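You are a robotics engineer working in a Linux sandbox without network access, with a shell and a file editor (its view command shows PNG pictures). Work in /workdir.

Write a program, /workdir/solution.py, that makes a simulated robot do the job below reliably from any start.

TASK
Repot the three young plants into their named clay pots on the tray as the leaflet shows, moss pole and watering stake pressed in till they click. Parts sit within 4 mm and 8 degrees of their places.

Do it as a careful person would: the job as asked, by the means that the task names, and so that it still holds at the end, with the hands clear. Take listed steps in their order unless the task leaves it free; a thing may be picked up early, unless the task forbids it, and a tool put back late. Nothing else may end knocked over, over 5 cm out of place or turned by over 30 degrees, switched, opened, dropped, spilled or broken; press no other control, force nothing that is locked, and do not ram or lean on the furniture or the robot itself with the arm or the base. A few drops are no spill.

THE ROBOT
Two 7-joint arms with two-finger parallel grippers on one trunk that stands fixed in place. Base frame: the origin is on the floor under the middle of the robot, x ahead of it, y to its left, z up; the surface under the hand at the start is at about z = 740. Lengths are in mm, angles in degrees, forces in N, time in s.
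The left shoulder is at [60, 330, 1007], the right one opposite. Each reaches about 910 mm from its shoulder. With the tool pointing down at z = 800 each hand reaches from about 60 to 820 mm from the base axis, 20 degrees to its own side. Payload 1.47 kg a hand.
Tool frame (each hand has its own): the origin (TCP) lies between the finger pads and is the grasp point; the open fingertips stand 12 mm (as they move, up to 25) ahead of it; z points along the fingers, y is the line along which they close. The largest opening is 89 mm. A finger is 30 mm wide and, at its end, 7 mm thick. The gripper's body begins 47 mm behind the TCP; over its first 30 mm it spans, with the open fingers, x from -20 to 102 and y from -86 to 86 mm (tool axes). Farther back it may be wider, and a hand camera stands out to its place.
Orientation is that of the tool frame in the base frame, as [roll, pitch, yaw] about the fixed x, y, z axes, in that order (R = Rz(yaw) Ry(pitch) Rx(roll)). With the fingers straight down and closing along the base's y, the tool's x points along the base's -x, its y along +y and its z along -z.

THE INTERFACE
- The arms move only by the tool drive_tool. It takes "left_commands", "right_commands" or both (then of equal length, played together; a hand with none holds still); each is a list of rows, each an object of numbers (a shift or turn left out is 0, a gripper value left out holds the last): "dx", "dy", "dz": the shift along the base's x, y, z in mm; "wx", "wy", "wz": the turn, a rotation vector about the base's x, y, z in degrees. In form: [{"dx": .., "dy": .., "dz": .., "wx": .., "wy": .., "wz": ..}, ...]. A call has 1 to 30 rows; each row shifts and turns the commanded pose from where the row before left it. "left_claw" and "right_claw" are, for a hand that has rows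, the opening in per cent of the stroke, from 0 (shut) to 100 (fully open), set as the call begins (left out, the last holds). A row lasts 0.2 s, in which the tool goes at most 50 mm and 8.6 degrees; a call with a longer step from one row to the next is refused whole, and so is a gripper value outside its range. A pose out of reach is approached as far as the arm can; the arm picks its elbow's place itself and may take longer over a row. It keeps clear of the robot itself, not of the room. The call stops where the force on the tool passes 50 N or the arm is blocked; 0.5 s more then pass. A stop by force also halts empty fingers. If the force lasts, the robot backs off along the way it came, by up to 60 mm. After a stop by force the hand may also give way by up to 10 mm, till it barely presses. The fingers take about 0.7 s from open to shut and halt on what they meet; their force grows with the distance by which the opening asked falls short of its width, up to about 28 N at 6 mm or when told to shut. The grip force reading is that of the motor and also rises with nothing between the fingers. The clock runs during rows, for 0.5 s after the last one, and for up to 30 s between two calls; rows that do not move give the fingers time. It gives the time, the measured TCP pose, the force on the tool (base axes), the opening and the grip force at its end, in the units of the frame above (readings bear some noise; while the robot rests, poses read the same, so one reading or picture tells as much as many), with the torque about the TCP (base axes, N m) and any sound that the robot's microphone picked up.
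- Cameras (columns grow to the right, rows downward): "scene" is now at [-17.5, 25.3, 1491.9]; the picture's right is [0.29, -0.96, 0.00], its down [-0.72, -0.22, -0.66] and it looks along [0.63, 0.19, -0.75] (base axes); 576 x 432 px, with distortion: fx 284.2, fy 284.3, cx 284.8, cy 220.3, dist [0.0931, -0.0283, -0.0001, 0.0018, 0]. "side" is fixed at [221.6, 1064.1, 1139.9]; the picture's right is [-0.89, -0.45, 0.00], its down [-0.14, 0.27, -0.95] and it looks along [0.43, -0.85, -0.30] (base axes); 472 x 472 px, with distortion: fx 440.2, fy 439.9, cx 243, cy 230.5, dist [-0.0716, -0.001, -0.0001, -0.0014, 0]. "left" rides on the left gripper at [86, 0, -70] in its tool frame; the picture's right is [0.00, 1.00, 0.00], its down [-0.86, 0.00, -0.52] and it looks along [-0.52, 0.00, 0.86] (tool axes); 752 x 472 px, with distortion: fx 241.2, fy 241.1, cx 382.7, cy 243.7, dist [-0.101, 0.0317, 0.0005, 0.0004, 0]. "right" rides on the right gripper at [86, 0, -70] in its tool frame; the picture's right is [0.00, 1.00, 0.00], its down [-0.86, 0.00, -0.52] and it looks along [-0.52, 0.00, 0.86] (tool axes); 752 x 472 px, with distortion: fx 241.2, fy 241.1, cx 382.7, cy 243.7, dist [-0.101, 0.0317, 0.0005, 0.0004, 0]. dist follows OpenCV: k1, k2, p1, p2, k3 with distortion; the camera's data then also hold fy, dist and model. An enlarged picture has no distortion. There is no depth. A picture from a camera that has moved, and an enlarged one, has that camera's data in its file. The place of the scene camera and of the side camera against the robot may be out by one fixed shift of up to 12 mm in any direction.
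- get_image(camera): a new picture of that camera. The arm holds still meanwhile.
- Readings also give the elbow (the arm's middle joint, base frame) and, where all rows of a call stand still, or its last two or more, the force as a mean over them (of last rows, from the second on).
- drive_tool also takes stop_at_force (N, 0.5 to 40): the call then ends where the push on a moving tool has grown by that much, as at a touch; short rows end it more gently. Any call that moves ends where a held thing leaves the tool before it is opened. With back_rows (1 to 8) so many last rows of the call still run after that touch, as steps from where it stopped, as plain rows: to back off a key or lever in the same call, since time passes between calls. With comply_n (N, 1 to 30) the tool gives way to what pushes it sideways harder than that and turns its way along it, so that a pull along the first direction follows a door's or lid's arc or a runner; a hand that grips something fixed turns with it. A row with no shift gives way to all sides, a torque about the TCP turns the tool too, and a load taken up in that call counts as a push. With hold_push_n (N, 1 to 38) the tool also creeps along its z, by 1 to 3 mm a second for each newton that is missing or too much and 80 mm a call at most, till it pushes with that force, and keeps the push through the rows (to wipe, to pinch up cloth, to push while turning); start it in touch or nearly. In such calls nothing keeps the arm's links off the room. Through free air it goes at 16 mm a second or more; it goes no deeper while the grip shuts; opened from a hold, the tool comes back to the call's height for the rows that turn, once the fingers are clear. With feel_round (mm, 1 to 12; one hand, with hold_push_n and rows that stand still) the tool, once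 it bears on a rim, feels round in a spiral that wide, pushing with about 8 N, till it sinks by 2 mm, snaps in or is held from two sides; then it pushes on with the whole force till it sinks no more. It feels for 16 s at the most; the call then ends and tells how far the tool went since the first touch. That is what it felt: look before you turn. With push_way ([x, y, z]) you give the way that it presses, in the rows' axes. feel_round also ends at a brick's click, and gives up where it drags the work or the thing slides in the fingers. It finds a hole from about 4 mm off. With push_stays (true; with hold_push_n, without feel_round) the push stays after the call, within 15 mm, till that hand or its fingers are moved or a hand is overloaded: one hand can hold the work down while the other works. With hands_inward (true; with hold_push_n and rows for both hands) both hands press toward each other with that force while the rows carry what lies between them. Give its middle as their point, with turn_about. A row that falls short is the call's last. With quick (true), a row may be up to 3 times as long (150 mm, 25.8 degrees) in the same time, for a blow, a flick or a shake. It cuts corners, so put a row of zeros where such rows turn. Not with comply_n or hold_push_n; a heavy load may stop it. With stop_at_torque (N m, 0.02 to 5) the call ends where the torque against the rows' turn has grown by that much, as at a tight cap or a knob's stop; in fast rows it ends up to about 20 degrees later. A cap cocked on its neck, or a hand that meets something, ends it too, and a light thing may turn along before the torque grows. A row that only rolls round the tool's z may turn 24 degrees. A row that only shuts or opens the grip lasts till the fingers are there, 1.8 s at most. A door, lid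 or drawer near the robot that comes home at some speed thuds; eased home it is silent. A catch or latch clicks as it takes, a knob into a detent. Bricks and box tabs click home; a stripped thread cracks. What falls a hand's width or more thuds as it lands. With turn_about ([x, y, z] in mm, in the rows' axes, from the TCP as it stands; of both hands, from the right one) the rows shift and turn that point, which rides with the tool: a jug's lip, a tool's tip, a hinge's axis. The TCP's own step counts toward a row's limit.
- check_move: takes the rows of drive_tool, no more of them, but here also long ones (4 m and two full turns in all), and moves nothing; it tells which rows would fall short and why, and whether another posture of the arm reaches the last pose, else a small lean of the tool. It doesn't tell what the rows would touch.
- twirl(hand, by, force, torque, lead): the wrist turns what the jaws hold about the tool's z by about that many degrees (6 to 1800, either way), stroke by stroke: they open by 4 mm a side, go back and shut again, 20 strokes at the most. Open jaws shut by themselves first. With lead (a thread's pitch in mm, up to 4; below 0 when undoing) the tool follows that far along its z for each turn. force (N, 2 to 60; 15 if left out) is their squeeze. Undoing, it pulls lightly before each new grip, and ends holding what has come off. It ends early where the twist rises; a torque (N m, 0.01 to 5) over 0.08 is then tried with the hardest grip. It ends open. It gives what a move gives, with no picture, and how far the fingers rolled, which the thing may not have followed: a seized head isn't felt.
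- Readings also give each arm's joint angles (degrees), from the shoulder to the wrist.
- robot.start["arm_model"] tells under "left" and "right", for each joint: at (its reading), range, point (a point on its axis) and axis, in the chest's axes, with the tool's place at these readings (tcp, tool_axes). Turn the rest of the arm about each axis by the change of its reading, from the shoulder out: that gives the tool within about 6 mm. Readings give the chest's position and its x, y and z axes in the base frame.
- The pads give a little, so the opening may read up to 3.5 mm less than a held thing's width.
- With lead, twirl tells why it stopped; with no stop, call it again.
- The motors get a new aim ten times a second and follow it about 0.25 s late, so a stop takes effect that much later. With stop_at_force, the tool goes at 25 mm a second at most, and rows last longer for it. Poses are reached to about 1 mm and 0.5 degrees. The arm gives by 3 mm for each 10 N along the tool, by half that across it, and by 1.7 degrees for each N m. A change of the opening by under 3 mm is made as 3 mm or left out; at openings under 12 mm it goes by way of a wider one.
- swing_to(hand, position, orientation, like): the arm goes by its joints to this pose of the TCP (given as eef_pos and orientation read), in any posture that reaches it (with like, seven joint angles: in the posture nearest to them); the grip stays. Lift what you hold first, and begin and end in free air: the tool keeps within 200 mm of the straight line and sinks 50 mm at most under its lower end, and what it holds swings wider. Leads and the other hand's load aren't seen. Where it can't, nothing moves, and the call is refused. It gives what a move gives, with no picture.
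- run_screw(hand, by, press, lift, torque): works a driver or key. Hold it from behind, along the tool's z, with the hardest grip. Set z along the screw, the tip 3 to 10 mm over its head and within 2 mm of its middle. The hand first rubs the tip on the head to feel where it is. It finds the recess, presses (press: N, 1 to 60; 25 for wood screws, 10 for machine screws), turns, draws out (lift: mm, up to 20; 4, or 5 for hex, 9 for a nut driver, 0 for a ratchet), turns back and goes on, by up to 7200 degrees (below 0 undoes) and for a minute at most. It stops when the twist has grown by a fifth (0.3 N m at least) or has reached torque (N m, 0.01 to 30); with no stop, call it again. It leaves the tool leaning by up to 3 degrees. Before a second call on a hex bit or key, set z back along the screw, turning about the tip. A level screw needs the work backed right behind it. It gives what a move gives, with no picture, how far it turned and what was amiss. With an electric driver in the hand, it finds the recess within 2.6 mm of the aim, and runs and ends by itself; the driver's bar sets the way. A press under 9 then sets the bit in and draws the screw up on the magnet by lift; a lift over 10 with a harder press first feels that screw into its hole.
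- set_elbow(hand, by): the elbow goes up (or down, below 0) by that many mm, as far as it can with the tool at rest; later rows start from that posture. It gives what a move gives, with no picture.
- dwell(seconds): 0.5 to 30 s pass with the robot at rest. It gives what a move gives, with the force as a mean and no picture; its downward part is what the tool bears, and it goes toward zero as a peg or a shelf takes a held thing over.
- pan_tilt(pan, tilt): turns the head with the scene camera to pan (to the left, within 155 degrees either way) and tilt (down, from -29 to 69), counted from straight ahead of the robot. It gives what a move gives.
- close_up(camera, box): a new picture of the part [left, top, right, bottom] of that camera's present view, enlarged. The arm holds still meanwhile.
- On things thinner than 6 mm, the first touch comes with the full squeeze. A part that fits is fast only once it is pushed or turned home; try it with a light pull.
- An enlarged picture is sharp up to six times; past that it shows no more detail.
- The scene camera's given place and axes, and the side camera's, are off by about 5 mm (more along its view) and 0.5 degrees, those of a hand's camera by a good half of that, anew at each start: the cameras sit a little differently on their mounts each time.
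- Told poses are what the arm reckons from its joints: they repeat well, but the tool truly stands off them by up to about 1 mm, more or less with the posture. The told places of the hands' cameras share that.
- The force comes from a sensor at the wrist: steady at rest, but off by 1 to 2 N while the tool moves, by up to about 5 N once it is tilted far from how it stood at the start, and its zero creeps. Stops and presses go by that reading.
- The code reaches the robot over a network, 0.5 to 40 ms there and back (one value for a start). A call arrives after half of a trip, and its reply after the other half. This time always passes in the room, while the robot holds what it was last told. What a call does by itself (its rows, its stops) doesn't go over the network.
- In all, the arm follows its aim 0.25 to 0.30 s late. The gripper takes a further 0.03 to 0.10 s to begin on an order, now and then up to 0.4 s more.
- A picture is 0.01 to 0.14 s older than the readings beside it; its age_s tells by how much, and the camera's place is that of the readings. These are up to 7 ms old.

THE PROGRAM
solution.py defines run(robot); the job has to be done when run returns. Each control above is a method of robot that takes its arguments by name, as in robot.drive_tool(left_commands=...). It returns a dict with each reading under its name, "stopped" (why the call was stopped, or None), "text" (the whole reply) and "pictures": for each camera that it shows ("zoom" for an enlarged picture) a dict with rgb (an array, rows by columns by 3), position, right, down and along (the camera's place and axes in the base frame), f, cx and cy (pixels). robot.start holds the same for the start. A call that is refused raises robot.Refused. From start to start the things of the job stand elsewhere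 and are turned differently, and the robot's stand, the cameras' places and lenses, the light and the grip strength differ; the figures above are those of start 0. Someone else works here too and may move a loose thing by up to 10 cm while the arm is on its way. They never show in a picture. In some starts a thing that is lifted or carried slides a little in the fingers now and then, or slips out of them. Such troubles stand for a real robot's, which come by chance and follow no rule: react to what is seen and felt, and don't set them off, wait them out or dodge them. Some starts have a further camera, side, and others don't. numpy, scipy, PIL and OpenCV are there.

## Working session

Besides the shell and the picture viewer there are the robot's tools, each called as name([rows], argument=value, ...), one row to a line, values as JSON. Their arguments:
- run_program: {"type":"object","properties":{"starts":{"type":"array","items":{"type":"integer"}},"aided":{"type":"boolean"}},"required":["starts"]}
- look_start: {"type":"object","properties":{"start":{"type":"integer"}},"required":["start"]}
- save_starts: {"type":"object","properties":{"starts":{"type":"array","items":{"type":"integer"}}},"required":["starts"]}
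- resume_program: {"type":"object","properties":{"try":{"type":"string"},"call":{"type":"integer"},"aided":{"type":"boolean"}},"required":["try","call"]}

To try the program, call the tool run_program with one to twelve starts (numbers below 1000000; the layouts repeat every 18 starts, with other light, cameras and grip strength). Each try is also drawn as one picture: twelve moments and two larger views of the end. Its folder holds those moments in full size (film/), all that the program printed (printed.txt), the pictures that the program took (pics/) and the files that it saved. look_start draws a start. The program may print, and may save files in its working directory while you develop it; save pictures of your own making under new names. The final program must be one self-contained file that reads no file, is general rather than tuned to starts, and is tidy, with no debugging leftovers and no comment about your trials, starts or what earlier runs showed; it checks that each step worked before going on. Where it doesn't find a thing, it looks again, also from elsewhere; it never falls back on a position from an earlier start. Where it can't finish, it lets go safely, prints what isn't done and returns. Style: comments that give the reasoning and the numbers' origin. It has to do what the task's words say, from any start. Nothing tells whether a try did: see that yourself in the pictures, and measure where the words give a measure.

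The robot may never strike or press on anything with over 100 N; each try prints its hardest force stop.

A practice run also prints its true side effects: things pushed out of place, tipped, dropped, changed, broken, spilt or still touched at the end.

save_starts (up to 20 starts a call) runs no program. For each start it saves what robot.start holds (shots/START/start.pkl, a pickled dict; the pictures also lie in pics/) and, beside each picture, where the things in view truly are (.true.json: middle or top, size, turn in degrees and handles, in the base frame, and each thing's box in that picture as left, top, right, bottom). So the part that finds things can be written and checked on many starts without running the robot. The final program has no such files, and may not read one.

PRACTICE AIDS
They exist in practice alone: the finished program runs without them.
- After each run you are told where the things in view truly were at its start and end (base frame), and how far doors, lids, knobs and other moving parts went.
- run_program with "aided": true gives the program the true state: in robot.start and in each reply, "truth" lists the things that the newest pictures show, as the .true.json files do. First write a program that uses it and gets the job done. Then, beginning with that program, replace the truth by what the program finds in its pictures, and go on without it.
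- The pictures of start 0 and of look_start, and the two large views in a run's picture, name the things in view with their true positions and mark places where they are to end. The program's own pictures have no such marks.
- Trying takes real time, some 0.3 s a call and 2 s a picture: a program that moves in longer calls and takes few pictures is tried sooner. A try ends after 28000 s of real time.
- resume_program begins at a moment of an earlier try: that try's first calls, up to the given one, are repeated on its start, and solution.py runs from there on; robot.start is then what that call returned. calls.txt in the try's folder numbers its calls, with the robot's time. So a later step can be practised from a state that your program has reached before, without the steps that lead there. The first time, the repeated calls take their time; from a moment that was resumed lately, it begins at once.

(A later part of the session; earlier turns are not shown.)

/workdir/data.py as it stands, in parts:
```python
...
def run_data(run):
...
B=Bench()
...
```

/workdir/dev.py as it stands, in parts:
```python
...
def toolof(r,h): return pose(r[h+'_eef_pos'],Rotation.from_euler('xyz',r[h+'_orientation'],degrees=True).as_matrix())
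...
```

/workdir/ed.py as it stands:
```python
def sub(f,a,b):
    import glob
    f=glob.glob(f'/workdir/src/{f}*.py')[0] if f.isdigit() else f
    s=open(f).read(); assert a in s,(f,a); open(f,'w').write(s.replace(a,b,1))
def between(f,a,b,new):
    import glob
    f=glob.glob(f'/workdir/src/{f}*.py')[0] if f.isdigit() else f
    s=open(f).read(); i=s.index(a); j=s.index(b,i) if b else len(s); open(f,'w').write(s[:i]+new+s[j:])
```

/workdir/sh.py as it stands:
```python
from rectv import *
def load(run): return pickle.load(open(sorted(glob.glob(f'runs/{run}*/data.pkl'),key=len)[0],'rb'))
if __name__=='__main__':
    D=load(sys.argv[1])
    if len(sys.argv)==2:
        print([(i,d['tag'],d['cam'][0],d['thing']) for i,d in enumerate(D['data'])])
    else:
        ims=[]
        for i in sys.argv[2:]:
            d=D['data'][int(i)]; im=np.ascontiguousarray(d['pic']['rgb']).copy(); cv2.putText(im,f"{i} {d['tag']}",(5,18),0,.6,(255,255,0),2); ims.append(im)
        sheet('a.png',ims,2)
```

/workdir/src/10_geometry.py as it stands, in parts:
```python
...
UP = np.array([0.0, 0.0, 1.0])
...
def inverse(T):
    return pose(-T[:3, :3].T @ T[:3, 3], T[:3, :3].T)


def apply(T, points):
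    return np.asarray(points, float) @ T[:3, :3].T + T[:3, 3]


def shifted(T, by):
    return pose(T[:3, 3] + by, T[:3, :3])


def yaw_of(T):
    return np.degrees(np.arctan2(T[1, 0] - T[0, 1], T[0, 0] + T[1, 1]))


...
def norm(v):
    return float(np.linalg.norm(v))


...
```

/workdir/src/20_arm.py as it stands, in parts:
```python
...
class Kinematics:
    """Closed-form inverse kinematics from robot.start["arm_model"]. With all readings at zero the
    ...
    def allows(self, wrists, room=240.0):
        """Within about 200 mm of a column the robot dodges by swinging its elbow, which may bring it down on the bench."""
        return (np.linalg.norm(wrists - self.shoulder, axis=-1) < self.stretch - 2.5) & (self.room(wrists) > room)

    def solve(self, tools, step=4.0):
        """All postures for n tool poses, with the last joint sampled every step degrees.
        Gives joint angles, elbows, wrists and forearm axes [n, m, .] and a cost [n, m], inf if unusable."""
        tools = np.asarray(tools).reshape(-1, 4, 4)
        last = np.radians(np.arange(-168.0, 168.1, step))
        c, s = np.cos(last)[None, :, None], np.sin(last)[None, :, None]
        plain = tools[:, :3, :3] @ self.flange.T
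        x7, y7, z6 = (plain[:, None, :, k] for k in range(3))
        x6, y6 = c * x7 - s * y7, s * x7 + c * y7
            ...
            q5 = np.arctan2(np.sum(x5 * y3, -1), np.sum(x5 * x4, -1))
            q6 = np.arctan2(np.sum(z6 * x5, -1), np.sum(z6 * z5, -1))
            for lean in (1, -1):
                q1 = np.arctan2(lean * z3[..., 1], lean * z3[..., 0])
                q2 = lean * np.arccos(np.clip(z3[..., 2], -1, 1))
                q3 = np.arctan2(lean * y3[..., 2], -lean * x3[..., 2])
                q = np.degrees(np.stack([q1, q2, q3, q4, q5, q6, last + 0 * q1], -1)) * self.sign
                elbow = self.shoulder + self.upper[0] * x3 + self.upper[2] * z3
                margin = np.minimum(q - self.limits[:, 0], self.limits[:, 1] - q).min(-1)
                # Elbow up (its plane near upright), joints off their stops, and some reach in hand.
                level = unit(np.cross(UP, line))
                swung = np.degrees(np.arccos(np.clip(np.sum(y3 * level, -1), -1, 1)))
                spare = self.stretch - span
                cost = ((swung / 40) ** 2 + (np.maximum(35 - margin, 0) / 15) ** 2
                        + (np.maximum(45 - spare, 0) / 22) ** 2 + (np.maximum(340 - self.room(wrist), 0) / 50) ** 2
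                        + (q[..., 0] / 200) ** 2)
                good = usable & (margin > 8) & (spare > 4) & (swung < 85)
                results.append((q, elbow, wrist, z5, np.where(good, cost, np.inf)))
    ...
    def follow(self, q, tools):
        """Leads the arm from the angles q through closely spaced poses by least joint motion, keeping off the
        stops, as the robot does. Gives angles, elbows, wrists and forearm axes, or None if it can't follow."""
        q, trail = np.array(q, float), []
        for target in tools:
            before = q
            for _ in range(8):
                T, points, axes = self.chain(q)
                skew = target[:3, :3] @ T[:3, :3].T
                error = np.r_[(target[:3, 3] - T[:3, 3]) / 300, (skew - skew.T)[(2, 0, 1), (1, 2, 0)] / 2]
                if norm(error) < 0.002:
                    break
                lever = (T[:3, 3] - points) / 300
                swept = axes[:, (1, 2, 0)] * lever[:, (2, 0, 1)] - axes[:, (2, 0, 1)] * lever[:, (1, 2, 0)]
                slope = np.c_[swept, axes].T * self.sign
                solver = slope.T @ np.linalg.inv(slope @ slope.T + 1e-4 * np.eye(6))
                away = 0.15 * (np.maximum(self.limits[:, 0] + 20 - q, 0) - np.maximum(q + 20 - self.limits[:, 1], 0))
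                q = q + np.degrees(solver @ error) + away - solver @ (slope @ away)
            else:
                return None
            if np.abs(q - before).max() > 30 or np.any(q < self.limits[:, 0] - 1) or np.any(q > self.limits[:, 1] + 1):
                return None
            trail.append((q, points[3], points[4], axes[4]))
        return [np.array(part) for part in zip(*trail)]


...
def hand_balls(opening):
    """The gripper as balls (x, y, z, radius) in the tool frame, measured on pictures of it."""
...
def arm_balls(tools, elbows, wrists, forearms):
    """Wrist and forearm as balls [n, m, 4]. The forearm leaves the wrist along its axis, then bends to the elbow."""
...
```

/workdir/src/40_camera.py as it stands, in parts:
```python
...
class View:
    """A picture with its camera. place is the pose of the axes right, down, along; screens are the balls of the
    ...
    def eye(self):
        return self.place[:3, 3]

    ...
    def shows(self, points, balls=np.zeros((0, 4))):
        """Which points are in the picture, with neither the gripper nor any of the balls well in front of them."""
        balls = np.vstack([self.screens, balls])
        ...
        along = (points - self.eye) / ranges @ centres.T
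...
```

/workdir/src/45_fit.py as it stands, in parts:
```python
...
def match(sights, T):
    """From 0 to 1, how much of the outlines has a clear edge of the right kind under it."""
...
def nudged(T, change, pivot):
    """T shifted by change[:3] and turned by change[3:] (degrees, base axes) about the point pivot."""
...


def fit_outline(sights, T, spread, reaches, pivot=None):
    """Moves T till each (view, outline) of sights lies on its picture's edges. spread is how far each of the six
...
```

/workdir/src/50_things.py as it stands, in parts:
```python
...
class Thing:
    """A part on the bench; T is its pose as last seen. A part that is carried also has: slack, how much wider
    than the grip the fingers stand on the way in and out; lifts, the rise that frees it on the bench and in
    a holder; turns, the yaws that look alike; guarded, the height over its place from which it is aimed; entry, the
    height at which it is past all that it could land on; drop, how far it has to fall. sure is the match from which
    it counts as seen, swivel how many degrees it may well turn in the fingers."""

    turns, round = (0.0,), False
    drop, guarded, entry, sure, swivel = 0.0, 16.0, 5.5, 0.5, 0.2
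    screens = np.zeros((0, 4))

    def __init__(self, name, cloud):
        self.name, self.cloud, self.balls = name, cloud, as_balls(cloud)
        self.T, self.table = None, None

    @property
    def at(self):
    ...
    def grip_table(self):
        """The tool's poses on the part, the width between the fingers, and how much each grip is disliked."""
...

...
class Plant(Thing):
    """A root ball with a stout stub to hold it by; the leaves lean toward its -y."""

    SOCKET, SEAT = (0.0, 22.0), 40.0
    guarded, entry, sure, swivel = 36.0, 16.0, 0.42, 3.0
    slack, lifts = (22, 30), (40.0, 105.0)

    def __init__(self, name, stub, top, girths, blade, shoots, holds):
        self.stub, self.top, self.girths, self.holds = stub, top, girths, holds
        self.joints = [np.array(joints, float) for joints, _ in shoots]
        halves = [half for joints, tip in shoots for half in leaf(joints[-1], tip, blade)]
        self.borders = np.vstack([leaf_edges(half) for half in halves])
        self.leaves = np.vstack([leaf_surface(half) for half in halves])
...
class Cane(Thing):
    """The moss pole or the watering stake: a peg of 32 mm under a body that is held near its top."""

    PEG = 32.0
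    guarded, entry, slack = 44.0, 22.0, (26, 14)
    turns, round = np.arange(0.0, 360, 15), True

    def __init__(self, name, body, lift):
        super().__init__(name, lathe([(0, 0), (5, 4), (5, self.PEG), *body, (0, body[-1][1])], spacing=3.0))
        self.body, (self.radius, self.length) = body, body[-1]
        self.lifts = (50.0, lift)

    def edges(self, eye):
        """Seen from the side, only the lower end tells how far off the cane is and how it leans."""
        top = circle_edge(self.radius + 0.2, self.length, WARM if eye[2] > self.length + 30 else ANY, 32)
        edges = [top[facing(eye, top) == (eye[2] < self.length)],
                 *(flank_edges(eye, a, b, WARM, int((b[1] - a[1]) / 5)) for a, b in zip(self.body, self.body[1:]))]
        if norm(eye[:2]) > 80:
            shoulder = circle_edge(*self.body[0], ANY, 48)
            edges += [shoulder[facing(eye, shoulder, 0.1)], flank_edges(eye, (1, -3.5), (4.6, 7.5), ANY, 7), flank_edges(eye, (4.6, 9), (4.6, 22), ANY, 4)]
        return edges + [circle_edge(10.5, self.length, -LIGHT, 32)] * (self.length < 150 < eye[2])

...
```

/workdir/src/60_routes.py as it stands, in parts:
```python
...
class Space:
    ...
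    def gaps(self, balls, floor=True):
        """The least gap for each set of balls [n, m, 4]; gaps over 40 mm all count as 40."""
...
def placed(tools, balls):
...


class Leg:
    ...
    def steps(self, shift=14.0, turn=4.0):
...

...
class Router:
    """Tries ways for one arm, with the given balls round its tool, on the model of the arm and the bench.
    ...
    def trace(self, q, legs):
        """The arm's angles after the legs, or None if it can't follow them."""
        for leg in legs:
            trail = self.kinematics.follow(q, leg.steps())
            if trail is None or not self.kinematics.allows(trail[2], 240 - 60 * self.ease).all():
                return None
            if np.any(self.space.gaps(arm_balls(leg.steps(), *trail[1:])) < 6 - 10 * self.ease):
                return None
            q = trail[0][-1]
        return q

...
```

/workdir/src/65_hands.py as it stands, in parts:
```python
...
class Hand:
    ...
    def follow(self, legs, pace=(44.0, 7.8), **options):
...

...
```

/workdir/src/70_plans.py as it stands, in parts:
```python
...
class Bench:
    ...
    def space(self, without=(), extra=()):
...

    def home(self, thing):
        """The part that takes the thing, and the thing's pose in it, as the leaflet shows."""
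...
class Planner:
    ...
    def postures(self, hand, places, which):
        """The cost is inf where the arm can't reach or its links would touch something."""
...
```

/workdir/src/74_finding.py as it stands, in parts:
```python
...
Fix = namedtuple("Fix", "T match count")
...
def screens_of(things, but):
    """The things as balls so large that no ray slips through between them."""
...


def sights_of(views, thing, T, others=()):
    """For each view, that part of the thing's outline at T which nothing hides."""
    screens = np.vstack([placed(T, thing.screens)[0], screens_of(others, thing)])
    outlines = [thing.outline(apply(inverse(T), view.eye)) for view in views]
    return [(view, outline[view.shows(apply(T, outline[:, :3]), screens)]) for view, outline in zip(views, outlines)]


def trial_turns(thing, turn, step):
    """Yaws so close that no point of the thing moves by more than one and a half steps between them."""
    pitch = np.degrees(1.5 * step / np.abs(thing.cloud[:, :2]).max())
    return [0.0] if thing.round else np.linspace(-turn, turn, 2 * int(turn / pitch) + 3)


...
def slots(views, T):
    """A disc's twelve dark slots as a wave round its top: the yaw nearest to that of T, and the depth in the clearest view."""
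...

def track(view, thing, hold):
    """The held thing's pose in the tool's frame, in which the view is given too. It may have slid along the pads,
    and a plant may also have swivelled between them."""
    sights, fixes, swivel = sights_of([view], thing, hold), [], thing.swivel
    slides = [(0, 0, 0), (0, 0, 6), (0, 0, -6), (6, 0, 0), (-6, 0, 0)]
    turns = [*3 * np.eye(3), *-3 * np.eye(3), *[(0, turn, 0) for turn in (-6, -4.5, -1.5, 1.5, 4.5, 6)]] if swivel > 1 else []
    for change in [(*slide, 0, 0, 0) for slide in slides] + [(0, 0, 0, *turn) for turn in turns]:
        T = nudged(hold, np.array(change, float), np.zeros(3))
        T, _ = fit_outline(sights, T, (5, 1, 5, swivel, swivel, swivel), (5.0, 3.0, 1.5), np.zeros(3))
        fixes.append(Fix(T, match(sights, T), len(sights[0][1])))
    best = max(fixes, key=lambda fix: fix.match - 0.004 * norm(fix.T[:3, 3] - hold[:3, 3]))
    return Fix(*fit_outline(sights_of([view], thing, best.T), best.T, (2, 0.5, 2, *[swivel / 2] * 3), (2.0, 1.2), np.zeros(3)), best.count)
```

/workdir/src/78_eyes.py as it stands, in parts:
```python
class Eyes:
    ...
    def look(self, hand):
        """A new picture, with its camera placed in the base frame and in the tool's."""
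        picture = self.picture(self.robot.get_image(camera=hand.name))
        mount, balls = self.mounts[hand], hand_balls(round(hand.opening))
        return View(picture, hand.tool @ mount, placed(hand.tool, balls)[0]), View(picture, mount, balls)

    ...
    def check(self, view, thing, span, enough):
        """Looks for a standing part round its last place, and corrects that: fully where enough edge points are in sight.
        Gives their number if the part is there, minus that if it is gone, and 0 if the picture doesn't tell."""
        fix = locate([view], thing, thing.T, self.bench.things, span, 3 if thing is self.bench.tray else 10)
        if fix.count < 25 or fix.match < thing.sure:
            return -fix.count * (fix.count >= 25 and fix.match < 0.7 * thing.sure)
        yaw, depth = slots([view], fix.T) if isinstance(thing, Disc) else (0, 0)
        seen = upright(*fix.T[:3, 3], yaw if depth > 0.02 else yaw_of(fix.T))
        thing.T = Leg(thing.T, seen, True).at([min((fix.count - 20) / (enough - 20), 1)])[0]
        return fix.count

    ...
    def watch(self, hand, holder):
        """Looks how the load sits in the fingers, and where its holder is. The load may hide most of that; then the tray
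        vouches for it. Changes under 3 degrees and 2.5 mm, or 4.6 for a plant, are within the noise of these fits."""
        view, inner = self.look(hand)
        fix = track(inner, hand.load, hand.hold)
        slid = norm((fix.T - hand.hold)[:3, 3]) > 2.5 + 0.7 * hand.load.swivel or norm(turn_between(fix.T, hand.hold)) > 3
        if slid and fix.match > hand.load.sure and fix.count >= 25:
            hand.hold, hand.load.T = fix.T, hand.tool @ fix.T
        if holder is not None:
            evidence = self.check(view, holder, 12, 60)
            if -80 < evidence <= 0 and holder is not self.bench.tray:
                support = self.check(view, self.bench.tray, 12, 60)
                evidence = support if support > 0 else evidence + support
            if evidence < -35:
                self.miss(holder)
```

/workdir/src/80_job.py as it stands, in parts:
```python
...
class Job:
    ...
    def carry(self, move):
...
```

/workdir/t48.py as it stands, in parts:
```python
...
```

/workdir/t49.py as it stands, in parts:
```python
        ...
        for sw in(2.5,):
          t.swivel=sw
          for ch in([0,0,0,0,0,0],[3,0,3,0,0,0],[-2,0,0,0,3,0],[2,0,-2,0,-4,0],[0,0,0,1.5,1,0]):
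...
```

```bash
cd /workdir && sed -i 's/\* (self.length < 150 < eye\[2\])/* bool(self.length < 150 < eye[2])/' src/50_things.py && python3 t49.py 2>&1 | sort -k3,3 -k7,7n | awk '$7>80' | cut -c1-170 | head -60; python3 t48.py 2>&1 | awk '$6<760 && $8>80' | sort -k4,4 -k3,3 -k6,6n | cut -c1-90
```

```text
start1 63 12 z 996 off 104 tilt 2 | [-3 1 0] 2 [-3 1 0] 2 [-6 4 1] 4 [ 6 -7 0] 3 [-3 1 0] 2 | m0.95 n93
start1 64 12 z 830 off 104 tilt 2 | [-2 2 0] 2 [-2 2 0] 2 [-7 7 0] 5 [ 6 -7 0] 3 [-3 3 0] 2 | m0.90 n86
start6 92 12 z 841 off 109 tilt 1 | [-1 2 0] 1 [-3 2 0] 2 [-9 0 1] 4 [8 3 0] 3 [-6 1 0] 3 | m0.85 n62
start6 100 12 z 842 off 110 tilt 0 | [-1 3 0] 1 [-2 3 0] 1 [-5 5 1] 3 [15 -3 1] 5 [-4 4 1] 2 | m0.86 n72
start6 99 12 z 1004 off 110 tilt 0 | [1 1 0] 0 [1 1 0] 0 [2 1 0] 0 [2 1 0] 0 [ 2 1 -1] 0 | m0.93 n117
start6 84 12 z 845 off 111 tilt 0 | [ 1 0 -1] 0 [ 1 1 -1] 0 [ 1 1 -1] 0 [10 -9 0] 5 [ 1 0 -1] 0 | m0.85 n101
start6 91 12 z 1003 off 111 tilt 0 | [0 2 0] 0 [2 2 0] 0 [3 2 0] 1 [0 2 0] 0 [-3 1 0] 1 | m0.86 n117
start6 83 12 z 1002 off 113 tilt 0 | [0 1 0] 0 [0 1 0] 0 [0 1 0] 0 [1 0 0] 0 [1 0 0] 0 | m0.92 n118
start28 87 12 z 1002 off 115 tilt 0 | [ 0 -1 0] 1 [ 0 -1 0] 1 [ 1 -2 0] 0 [ 1 -1 0] 0 [ 1 -2 0] 0 | m0.96 n122
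start28 88 12 z 846 off 115 tilt 0 | [-2 1 0] 1 [-3 2 0] 2 [-6 3 1] 3 [0 0 0] 0 [-3 1 0] 1 | m0.94 n72
start28 71 12 z 1001 off 117 tilt 0 | [ 0 -1 1] 1 [ 0 -1 1] 1 [ 0 -1 0] 0 [ 0 -1 0] 1 [ 0 -1 1] 1 | m0.96 n130
start28 72 12 z 845 off 117 tilt 0 | [-1 1 0] 1 [-1 1 0] 1 [-7 4 0] 4 [12 -6 0] 4 [-4 2 0] 2 | m0.93 n75
start28 79 12 z 1004 off 117 tilt 0 | [ 1 -1 0] 1 [ 0 -1 0] 1 [ 2 0 -1] 1 [ 3 0 -1] 1 [ 2 0 -1] 0 | m0.89 n132
start28 80 12 z 842 off 117 tilt 0 | [1 0 0] 0 [2 0 0] 1 [-5 -3 0] 3 [9 4 0] 3 [-2 -1 0] 1 | m0.87 n74
start14 72 12 z 1002 off 121 tilt 0 | [-1 0 -1] 2 [-1 0 -1] 1 [-1 0 -1] 1 [-1 0 -1] 1 [-1 0 -1] 1 | m0.96 n132
start14 73 12 z 846 off 121 tilt 0 | [ 0 -1 -1] 1 [ 0 -1 -1] 1 [-11  3  0] 5 [ 2 -2 -1] 1 [-4 1 -1] 2 | m0.95 n65
start1 69 13 z 841 off 102 tilt 0 | [ 0 -1 0] 2 [ 0 -1 0] 1 [-1 -1 1] 1 [ 0 -1 0] 2 [-1 -1 0] 1 | m0.96 n94
start1 68 13 z 864 off 103 tilt 1 | [0 0 1] 1 [0 0 1] 1 [0 0 1] 0 [1 0 1] 2 [0 0 1] 1 | m0.95 n94
start1 92 13 z 866 off 103 tilt 1 | [-2 0 1] 1 [-2 0 0] 2 [-2 1 1] 2 [-1 0 1] 1 [-2 0 1] 1 | m0.93 n94
start1 93 13 z 841 off 103 tilt 2 | [-2 0 1] 1 [-1 -1 0] 1 [-4 1 1] 4 [ 0 -1 0] 1 [-2 0 0] 2 | m0.96 n94
start1 84 13 z 865 off 104 tilt 1 | [ 0 -1 0] 1 [ 0 -1 0] 1 [-2 -1 0] 2 [ 0 -1 0] 1 [-1 -1 0] 1 | m0.97 n96
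start1 85 13 z 841 off 104 tilt 0 | [0 0 0] 1 [ 1 -1 -1] 1 [-1 0 0] 1 [ 2 -1 -1] 1 [0 0 0] 0 | m0.96 n95
start1 76 13 z 869 off 112 tilt 1 | [-1 0 0] 0 [0 0 0] 1 [-2 0 0] 2 [ 0 0 -1] 1 [-1 0 0] 0 | m0.97 n94
start1 77 13 z 840 off 113 tilt 0 | [ 0 -1 0] 1 [0 0 0] 1 [-1 0 0] 0 [ 0 -1 0] 1 [-1 0 0] 0 | m0.98 n94
start1 61 entry 12 z 746 off 156 [-1  2] [-1  2] [ 5 -9] m0.84 n119 block [ 2 -1] m0.00 n1
start14 70 entry 12 z 746 off 173 [-2  1] [-2  1] [-2  1] m0.82 n128 block [ 2 -1] m0.00 n
start28 69 entry 12 z 746 off 167 [ 9 -9] [ 9 -9] [ 9 -9] m0.74 n115 block [ 2 -1] m0.00 n
start6 81 entry 12 z 746 off 161 [0 2] [ 9 -9] [ 9 -9] m0.75 n118 block [ 2 -1] m0.00 n17
start1 62 grasp 12 z 746 off 113 [-1  1] [-1  1] [-1  1] m0.81 n122 block [ 2 -1] m0.00 n1
start14 71 grasp 12 z 746 off 129 [ 1 -1] [ 1 -1] [ 4 -4] m0.74 n116 block [ 2 -1] m0.00 n
start28 70 grasp 12 z 746 off 123 [-2  0] [-2  0] [-2  0] m0.79 n125 block [ 2 -1] m0.00 n
start6 82 grasp 12 z 746 off 115 [0 1] [0 1] [0 1] m0.80 n126 block [ 2 -1] m0.00 n9
start1 66 entry 13 z 746 off 138 [0 0] [0 0] [0 0] m0.86 n105 block [-2  0] m1.00 n46
start1 67 grasp 13 z 746 off 107 [ 5 -2] [ 5 -2] [ 4 -2] m0.90 n72 block [-2  0] m1.00 n46
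```

```bash
cd /workdir && cat > t50.py <<'EOF'
from data import *
D=run_data('027_start6'); x=D['data'][66]
for t,T in zip(B.things,x['belief']): t.T=T
st=D['calls'][271]; m=B.plants[0]
kin=Kinematics(D['start']['arm_model']['left'],np.array(D['start']['chest position']))
tool=toolof(st,'left'); q=np.array(st['left_joint angles']); print(q,kin.limits.T)
g=m.grip_table()[0][2]; hold=inverse(g)
seat=B.home(m)[1]@g; above=shifted(seat,105*UP)
print(tool[:3,3],yaw_of(m.T),above[:3,3]); print(kin.postures(tool),kin.postures(above))
for ease in(0,.4,1):
    R=Router(kin,B.space([m]),np.vstack([hand_balls(32),placed(hold,m.balls)[0]]),ease)
    _t=R.trace; _c=R.clear; n=[0,0,0]
    def tr(q,legs):
        n[0]+=1; r=_t(q,legs)
        if r is None:
            for i,leg in enumerate(legs):
                t=kin.follow(q,leg.steps())
                if t is None: print('  follow fails leg',i,len(legs),q.round(),leg.end[:3,3].round()); break
                if not kin.allows(t[2],240-60*ease).all(): print('  allows',i); break
                gp=R.space.gaps(arm_balls(leg.steps(),*t[1:])).min()
                if gp<6-10*ease: print('  arm gap',i,gp); break
                q=t[0][-1]
        return r
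    def cl(legs): r=_c(legs); n[1+r]+=1; return r
    R.trace=tr; R.clear=cl
    print(ease,R.carry(q,tool,above,[seat])[1],n)
    for p in kin.postures(tool): print('  ideal',R.carry(p,tool,above,[seat])[1])
EOF
python3 t50.py 2>&1 | cut -c1-200 | head -60
```

```text
[  -5.2   24.    59.7  149.8 -125.    92.5  147.2] [[-175. -116. -175.   -3. -175.  -95. -175.]
 [ 175.  118.  175.  181.  175.  178.  175.]]
[473.3  82.5 890.1] -38.68744505281554 [686.87 275.39 972.36]
[array([ 91.81,  50.46, -30.12, 138.78,  73.02, -64.21,   4.  ]), array([  -2.51,   22.47,   57.13,  149.55, -124.03,   91.02,  148.  ])] [array([-35.65,  48.95,  22.71, 100.88, -79.61, -59.28,  20.  
  follow fails leg 0 3 [  -5.   24.   60.  150. -125.   92.  147.] [ 503.  201. 1052.]
  follow fails leg 0 4 [  -5.   24.   60.  150. -125.   92.  147.] [ 580.  179. 1052.]
  follow fails leg 0 3 [  -5.   24.   60.  150. -125.   92.  147.] [ 503.  201. 1097.]
  follow fails leg 0 4 [  -5.   24.   60.  150. -125.   92.  147.] [ 503.  201. 1052.]
  follow fails leg 0 3 [  -5.   24.   60.  150. -125.   92.  147.] [ 580.  179. 1147.]
  follow fails leg 1 3 [ 15.  55.   6.  45.  -6. 165. 172.] [687. 275. 972.]
  allows 0
  follow fails leg 1 4 [ -12.  -21.   61.  148. -107.   49.  141.] [ 426.  224. 1012.]
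  follow fails leg 1 4 [ 15.  55.   6.  45.  -6. 165. 172.] [ 687.  275. 1052.]
  follow fails leg 2 4 [-133.  -72.  111.   48.   -5.  161.  105.] [687. 275. 972.]
0 None [10, 16, 10]
  ideal [  5.02  67.78 -29.95  90.96 -48.19 -91.07  28.58]
  follow fails leg 0 3 [  -3.   22.   57.  150. -124.   91.  148.] [ 503.  201. 1052.]
  follow fails leg 0 4 [  -3.   22.   57.  150. -124.   91.  148.] [ 580.  179. 1052.]
  follow fails leg 0 3 [  -3.   22.   57.  150. -124.   91.  148.] [ 503.  201. 1097.]
  follow fails leg 0 4 [  -3.   22.   57.  150. -124.   91.  148.] [ 503.  201. 1052.]
  follow fails leg 0 3 [  -3.   22.   57.  150. -124.   91.  148.] [ 580.  179. 1147.]
  follow fails leg 1 3 [ 15.  55.   6.  45.  -6. 165. 172.] [687. 275. 972.]
  allows 0
  follow fails leg 1 4 [  -9.  -19.   59.  148. -107.   51.  141.] [ 426.  224. 1012.]
  follow fails leg 1 4 [ 15.  55.   6.  45.  -6. 165. 172.] [ 687.  275. 1052.]
  follow fails leg 2 4 [ 15.  55.   6.  45.  -6. 165. 172.] [687. 275. 972.]
  ideal None
  follow fails leg 0 3 [  -5.   24.   60.  150. -125.   92.  147.] [ 503.  201. 1052.]
  follow fails leg 0 3 [  -5.   24.   60.  150. -125.   92.  147.] [ 580.  179. 1097.]
  follow fails leg 0 4 [  -5.   24.   60.  150. -125.   92.  147.] [ 580.  179. 1052.]
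  follow fails leg 0 3 [  -5.   24.   60.  150. -125.   92.  147.] [ 503.  201. 1097.]
  follow fails leg 0 4 [  -5.   24.   60.  150. -125.   92.  147.] [ 503.  201. 1052.]
  follow fails leg 1 3 [ 15.  55.   6.  45.  -6. 165. 172.] [687. 275. 972.]
  allows 0
  follow fails leg 1 4 [ -12.  -21.   61.  148. -107.   49.  141.] [ 426.  224. 1012.]
  follow fails leg 1 4 [ 15.  55.   6.  45.  -6. 165. 172.] [ 687.  275. 1052.]
  follow fails leg 2 4 [-133.  -72.  111.   48.   -5.  161.  105.] [687. 275. 972.]
0.4 None [10, 15, 10]
  ideal [  6.22  68.5  -31.76  90.73 -46.86 -91.97  29.65]
  follow fails leg 0 3 [  -3.   22.   57.  150. -124.   91.  148.] [ 503.  201. 1052.]
  follow fails leg 0 3 [  -3.   22.   57.  150. -124.   91.  148.] [ 580.  179. 1097.]
  follow fails leg 0 4 [  -3.   22.   57.  150. -124.   91.  148.] [ 580.  179. 1052.]
  follow fails leg 0 3 [  -3.   22.   57.  150. -124.   91.  148.] [ 503.  201. 1097.]
  follow fails leg 0 4 [  -3.   22.   57.  150. -124.   91.  148.] [ 503.  201. 1052.]
  follow fails leg 1 3 [ 15.  55.   6.  45.  -6. 165. 172.] [687. 275. 972.]
  allows 0
  follow fails leg 1 4 [  -9.  -19.   59.  148. -107.   51.  141.] [ 426.  224. 1012.]
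  follow fails leg 1 4 [ 15.  55.   6.  45.  -6. 165. 172.] [ 687.  275. 1052.]
  follow fails leg 2 4 [ 15.  55.   6.  45.  -6. 165. 172.] [687. 275. 972.]
  ideal None
  follow fails leg 0 3 [  -5.   24.   60.  150. -125.   92.  147.] [ 580.  179. 1052.]
  follow fails leg 0 4 [  -5.   24.   60.  150. -125.   92.  147.] [ 580.  179. 1012.]
  follow fails leg 0 3 [  -5.   24.   60.  150. -125.   92.  147.] [ 503.  201. 1052.]
  follow fails leg 0 3 [  -5.   24.   60.  150. -125.   92.  147.] [ 580.  179. 1097.]
  follow fails leg 0 4 [  -5.   24.   60.  150. -125.   92.  147.] [ 580.  179. 1052.]
  follow fails leg 1 3 [ 15.  55.   6.  45.  -6. 165. 172.] [687. 275. 972.]
  allows 0
  follow fails leg 1 4 [ -12.  -21.   61.  148. -107.   49.  141.] [ 426.  224. 1012.]
  follow fails leg 1 4 [ 15.  55.   6.  45.  -6. 165. 172.] [ 687.  275. 1052.]
  follow fails leg 2 4 [-133.  -72.  111.   48.   -5.  161.  105.] [687. 275. 972.]
```

```bash
cd /workdir && python3 - <<'EOF'
from ed import *
# held or standing
between('74','def sights_of(','def trial_turns','''def sights_of(views, thing, T, others=(), held=False):
    """For each view, that part of the thing's outline at T which nothing hides."""
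    screens = np.vstack([placed(T, thing.screens)[0], screens_of(others, thing)])
    outlines = [thing.outline(apply(inverse(T), view.eye)) for view in views]
    return [(view, outline[view.shows(apply(T, outline[:, :3]), screens) & (held | (outline[:, 2] >= thing.sunk))])
            for view, outline in zip(views, outlines)]


''')
between('74','def track(',None,'''def track(view, thing, hold):
    """The held thing's pose in the tool's frame, in which the view is given too. It may have slid along the pads
    or swivelled between them. A cane's lean shows only at its lower end."""
    sights, fixes = sights_of([view], thing, hold, held=True), []
    swivel = 0.2 if thing.round and np.sum(sights[0][1][:, 2] < 45) < 10 else thing.swivel
    slides = [(0, 0, 0), (0, 0, 6), (0, 0, -6), (6, 0, 0), (-6, 0, 0)]
    turns = [*3 * np.eye(3), *-3 * np.eye(3), *[(0, turn, 0) for turn in (-6, -4.5, -1.5, 1.5, 4.5, 6)]] if swivel > 1 else []
    for change in [(*slide, 0, 0, 0) for slide in slides] + [(0, 0, 0, *turn) for turn in turns]:
        T = nudged(hold, np.array(change, float), np.zeros(3))
        T, _ = fit_outline(sights, T, (5, 1, 5, swivel, swivel, swivel), (5.0, 3.0, 1.5), np.zeros(3))
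        fixes.append(Fix(T, match(sights, T), len(sights[0][1])))
    best = max(fixes, key=lambda fix: fix.match - 0.004 * norm(fix.T[:3, 3] - hold[:3, 3]))
    sights = sights_of([view], thing, best.T, held=True)
    return Fix(*fit_outline(sights, best.T, (2, 0.5, 2, *[swivel / 2] * 3), (2.0, 1.2), np.zeros(3)), best.count)
''')
sub('50','''it counts as seen, swivel how many degrees it may well turn in the fingers."""''','''it counts as seen, swivel how many degrees it may well turn in the fingers, noise how many millimetres its place
    there is seen amiss, and sunk how much of it a holder hides."""''')
sub('50','drop, guarded, entry, sure, swivel = 0.0, 16.0, 5.5, 0.5, 0.2','drop, guarded, entry, sure, swivel, noise, sunk = 0.0, 16.0, 5.5, 0.5, 0.2, 2.5, 0.0')
sub('50','guarded, entry, sure, swivel = 36.0, 16.0, 0.42, 3.0','guarded, entry, sure, swivel, noise = 36.0, 16.0, 0.42, 3.0, 4.6')
sub('50','''    guarded, entry, slack = 44.0, 22.0, (26, 14)
    turns, round = np.arange(0.0, 360, 15), True''','''    guarded, entry, swivel, noise, sunk = 44.0, 22.0, 2.5, 2.0, 30.0
    slack, turns, round = (26, 14), np.arange(0.0, 360, 15), True''')
sub('78','''vouches for it. Changes under 3 degrees and 2.5 mm, or 4.6 for a plant, are within the noise of these fits."""''','''vouches for it."""''')
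sub('78','> 2.5 + 0.7 * hand.load.swivel or','> hand.load.noise or')
sub('78','''        return View(picture, hand.tool @ mount, placed(hand.tool, balls)[0]), View(picture, mount, balls)''','''        others = placed(inverse(hand.tool), screens_of(self.bench.things, hand.load))[0]
        return View(picture, hand.tool @ mount, placed(hand.tool, balls)[0]), View(picture, mount, np.vstack([balls, others]))''')
sub('78','''        yaw, depth = slots(''','''        if isinstance(thing, Cane) and fix.count < 100 and norm((view.eye - thing.at)[:2]) > 80:
            # Seen from the side with its foot hidden, its distance is a guess.
            return fix.count
        yaw, depth = slots(''')
sub('60','''            if np.any(self.space.gaps(arm_balls''','''            if self.kinematics.margin(trail[0]).min() < 6 - 15 * self.ease:
                return None
            if np.any(self.space.gaps(arm_balls''')
sub('20','''    def solve(self''','''    def margin(self, q):
        """How many degrees the joints are from their nearest stop."""
        return np.minimum(q - self.limits[:, 0], self.limits[:, 1] - q).min(-1)

    def solve(self''')
sub('20','margin = np.minimum(q - self.limits[:, 0], self.limits[:, 1] - q).min(-1)\n                #','margin = self.margin(q)\n                #')
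sub('20','if np.abs(q - before).max() > 30 or np.any(q < self.limits[:, 0] - 1) or np.any(q > self.limits[:, 1] + 1):','if np.abs(q - before).max() > 30 or self.margin(q) < -1:')
EOF
sed -i 's/t.swivel=sw/pass/' t49.py; python3 t49.py 2>&1 | sort -k3,3 -k7,7n | awk '$7>80 && $3==12' | cut -c1-170 | head -60; python3 t48.py 2>&1 | awk '$8>80' | sort -k4,4 -k6,6n -k3,3  | cut -c1-80
```

```text
start1 63 12 z 996 off 104 tilt 2 | [-3 1 0] 2 [-3 1 0] 2 [-5 3 1] 3 [ 6 -7 0] 3 [-3 0 0] 1 | m0.93 n93
start1 64 12 z 830 off 104 tilt 2 | [-1 1 -1] 0 [-1 0 -1] 0 [-4 4 0] 3 [ 6 -7 0] 3 [-5 2 -1] 1 | m0.79 n86
start6 92 12 z 841 off 109 tilt 1 | [1 2 0] 0 [1 2 0] 0 [-7 0 0] 3 [11 4 -2] 4 [-2 -2 0] 1 | m0.86 n62
start6 100 12 z 842 off 110 tilt 0 | [0 2 0] 0 [1 2 0] 0 [-7 5 1] 3 [15 -3 1] 5 [-6 2 -1] 1 | m0.86 n72
start6 99 12 z 1004 off 110 tilt 0 | [1 1 0] 0 [1 1 0] 0 [2 1 0] 0 [2 1 0] 0 [ 2 1 -1] 0 | m0.93 n117
start6 84 12 z 845 off 111 tilt 0 | [ 1 0 -1] 0 [ 1 1 -1] 0 [ 1 1 -1] 0 [10 -9 0] 5 [ 1 0 -1] 0 | m0.85 n101
start6 91 12 z 1003 off 111 tilt 0 | [0 2 0] 0 [2 2 0] 0 [3 2 0] 1 [0 2 0] 0 [-3 1 0] 1 | m0.86 n117
start6 83 12 z 1002 off 113 tilt 0 | [0 1 0] 0 [0 1 0] 0 [0 1 0] 0 [1 0 0] 0 [1 0 0] 0 | m0.92 n118
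start28 87 12 z 1002 off 115 tilt 0 | [ 0 -1 0] 1 [ 0 -1 0] 1 [ 1 -2 0] 0 [ 1 -1 0] 0 [ 1 -2 0] 0 | m0.96 n122
start28 88 12 z 846 off 115 tilt 0 | [0 0 0] 0 [1 0 0] 0 [-7 3 1] 3 [0 0 0] 0 [-5 -1 0] 1 | m0.90 n72
start28 71 12 z 1001 off 117 tilt 0 | [ 0 -1 1] 1 [ 0 -1 1] 1 [ 0 -1 0] 0 [ 0 -1 0] 1 [ 0 -1 1] 1 | m0.96 n130
start28 72 12 z 845 off 117 tilt 0 | [ 1 -1 -1] 0 [ 1 -1 0] 0 [-5 3 0] 3 [12 -6 0] 4 [-3 -1 -1] 1 | m0.90 n75
start28 79 12 z 1004 off 117 tilt 0 | [ 1 -1 0] 1 [ 0 -1 0] 1 [ 2 0 -1] 1 [ 3 0 -1] 1 [ 2 0 -1] 0 | m0.89 n132
start28 80 12 z 842 off 117 tilt 0 | [1 1 0] 0 [1 1 0] 0 [-7 -3 0] 3 [ 8 5 -1] 4 [ 0 -2 0] 1 | m0.88 n74
start14 72 12 z 1002 off 121 tilt 0 | [-1 0 -1] 2 [-1 0 -1] 1 [-1 0 -1] 1 [-1 0 -1] 1 [-1 0 -1] 1 | m0.96 n132
start14 73 12 z 846 off 121 tilt 0 | [ 2 -1 -1] 0 [ 2 -1 -1] 0 [-6 2 -1] 3 [11 -4 0] 4 [-3 -2 -1] 1 | m0.91 n65
start1 61 entry 12 z 746 off 156 [-1  2] [-1  2] [-1  2] m0.95 n112 block [ 2 -1
start14 70 entry 12 z 746 off 173 [-2  1] [-2  1] [-2  1] m0.93 n112 block [ 2 -
start28 69 entry 12 z 746 off 167 [-2  0] [-2  0] [-2  0] m0.91 n112 block [ 2 -
start6 81 entry 12 z 746 off 161 [0 2] [0 2] [0 2] m0.96 n112 block [ 2 -1] m0.0
start1 62 grasp 12 z 746 off 113 [-1  1] [-1  1] [-1  1] m0.91 n109 block [ 2 -1
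start14 71 grasp 12 z 746 off 129 [ 1 -1] [ 1 -1] [ 4 -4] m0.78 n110 block [ 2 -
start28 70 grasp 12 z 746 off 123 [-2  0] [-2  0] [-2  0] m0.89 n110 block [ 2 -
start6 82 grasp 12 z 746 off 115 [0 1] [0 1] [0 1] m0.91 n110 block [ 2 -1] m0.0
start1 65 out 12 z 797 off 150 [-6  6] [-6  6] [-3  4] m0.82 n91 
start14 74 out 12 z 797 off 164 [-8  1] [-9  1] [-9  1] m0.68 n44 
start28 77 entry 12 z 798 off 165 [-3 -1] [-4 -1] [-4 -1] m0.90 n51 
start28 85 entry 12 z 798 off 169 [ 0 -1] [0 0] [ 1 -1] m0.96 n76 
start6 89 entry 12 z 798 off 156 [0 1] [1 2] [1 2] m0.97 n44 
start6 97 entry 12 z 798 off 156 [1 1] [2 1] [1 1] m0.92 n63 
start28 78 grasp 12 z 798 off 116 [2 1] [2 1] [2 1] m0.95 n45 
start28 86 grasp 12 z 798 off 115 [ 1 -1] [ 1 -1] [ 1 -1] m0.98 n69 
start6 90 grasp 12 z 798 off 106 [0 2] [0 2] [0 2] m0.90 n35 
start6 98 grasp 12 z 798 off 107 [0 2] [0 2] [1 2] m0.88 n57 
start28 73 out 12 z 798 off 163 [-3  1] [-2  1] [-2  1] m0.94 n58 
start28 81 out 12 z 798 off 168 [-8 -4] [-9 -5] [-12  -6] m0.76 n47 
start28 89 out 12 z 798 off 165 [0 0] [0 0] [ 1 -1] m0.94 n56 
start6 101 out 12 z 798 off 160 [-2  3] [-2  3] [-2  3] m0.93 n55 
start6 85 out 12 z 798 off 161 [-6  7] [0 1] [-7  7] m0.86 n90 
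start6 93 out 12 z 798 off 161 [2 2] [1 2] [2 2] m0.98 n42 
start1 66 entry 13 z 746 off 138 [0 0] [0 0] [0 0] m0.87 n104 block [-2  0] m1.0
start1 67 grasp 13 z 746 off 107 [ 5 -2] [ 5 -2] [ 4 -2] m0.90 n72 block [-2  0]
start1 74 entry 13 z 798 off 147 [0 0] [0 0] [0 0] m1.00 n105 
start1 82 entry 13 z 798 off 146 [1 0] [1 0] [1 0] m1.00 n105 
start1 90 entry 13 z 798 off 147 [ 1 -1] [ 1 -1] [ 1 -1] m1.00 n105 
start1 75 grasp 13 z 798 off 113 [ 1 -1] [ 1 -1] [ 1 -1] m0.97 n73 
start1 83 grasp 13 z 798 off 113 [-5  1] [-1  0] [-1  0] m0.93 n68 
start1 91 grasp 13 z 798 off 112 [ 1 -1] [ 1 -1] [ 1 -1] m0.96 n73 
start1 70 out 13 z 798 off 142 [1 0] [1 0] [1 0] m0.99 n105 
start1 78 out 13 z 798 off 149 [2 0] [2 0] [2 0] m1.00 n104 
start1 86 out 13 z 798 off 152 [1 0] [1 0] [1 0] m1.00 n104 
start1 94 out 13 z 798 off 138 [ 0 -1] [ 0 -1] [ 0 -1] m0.99 n105 
```

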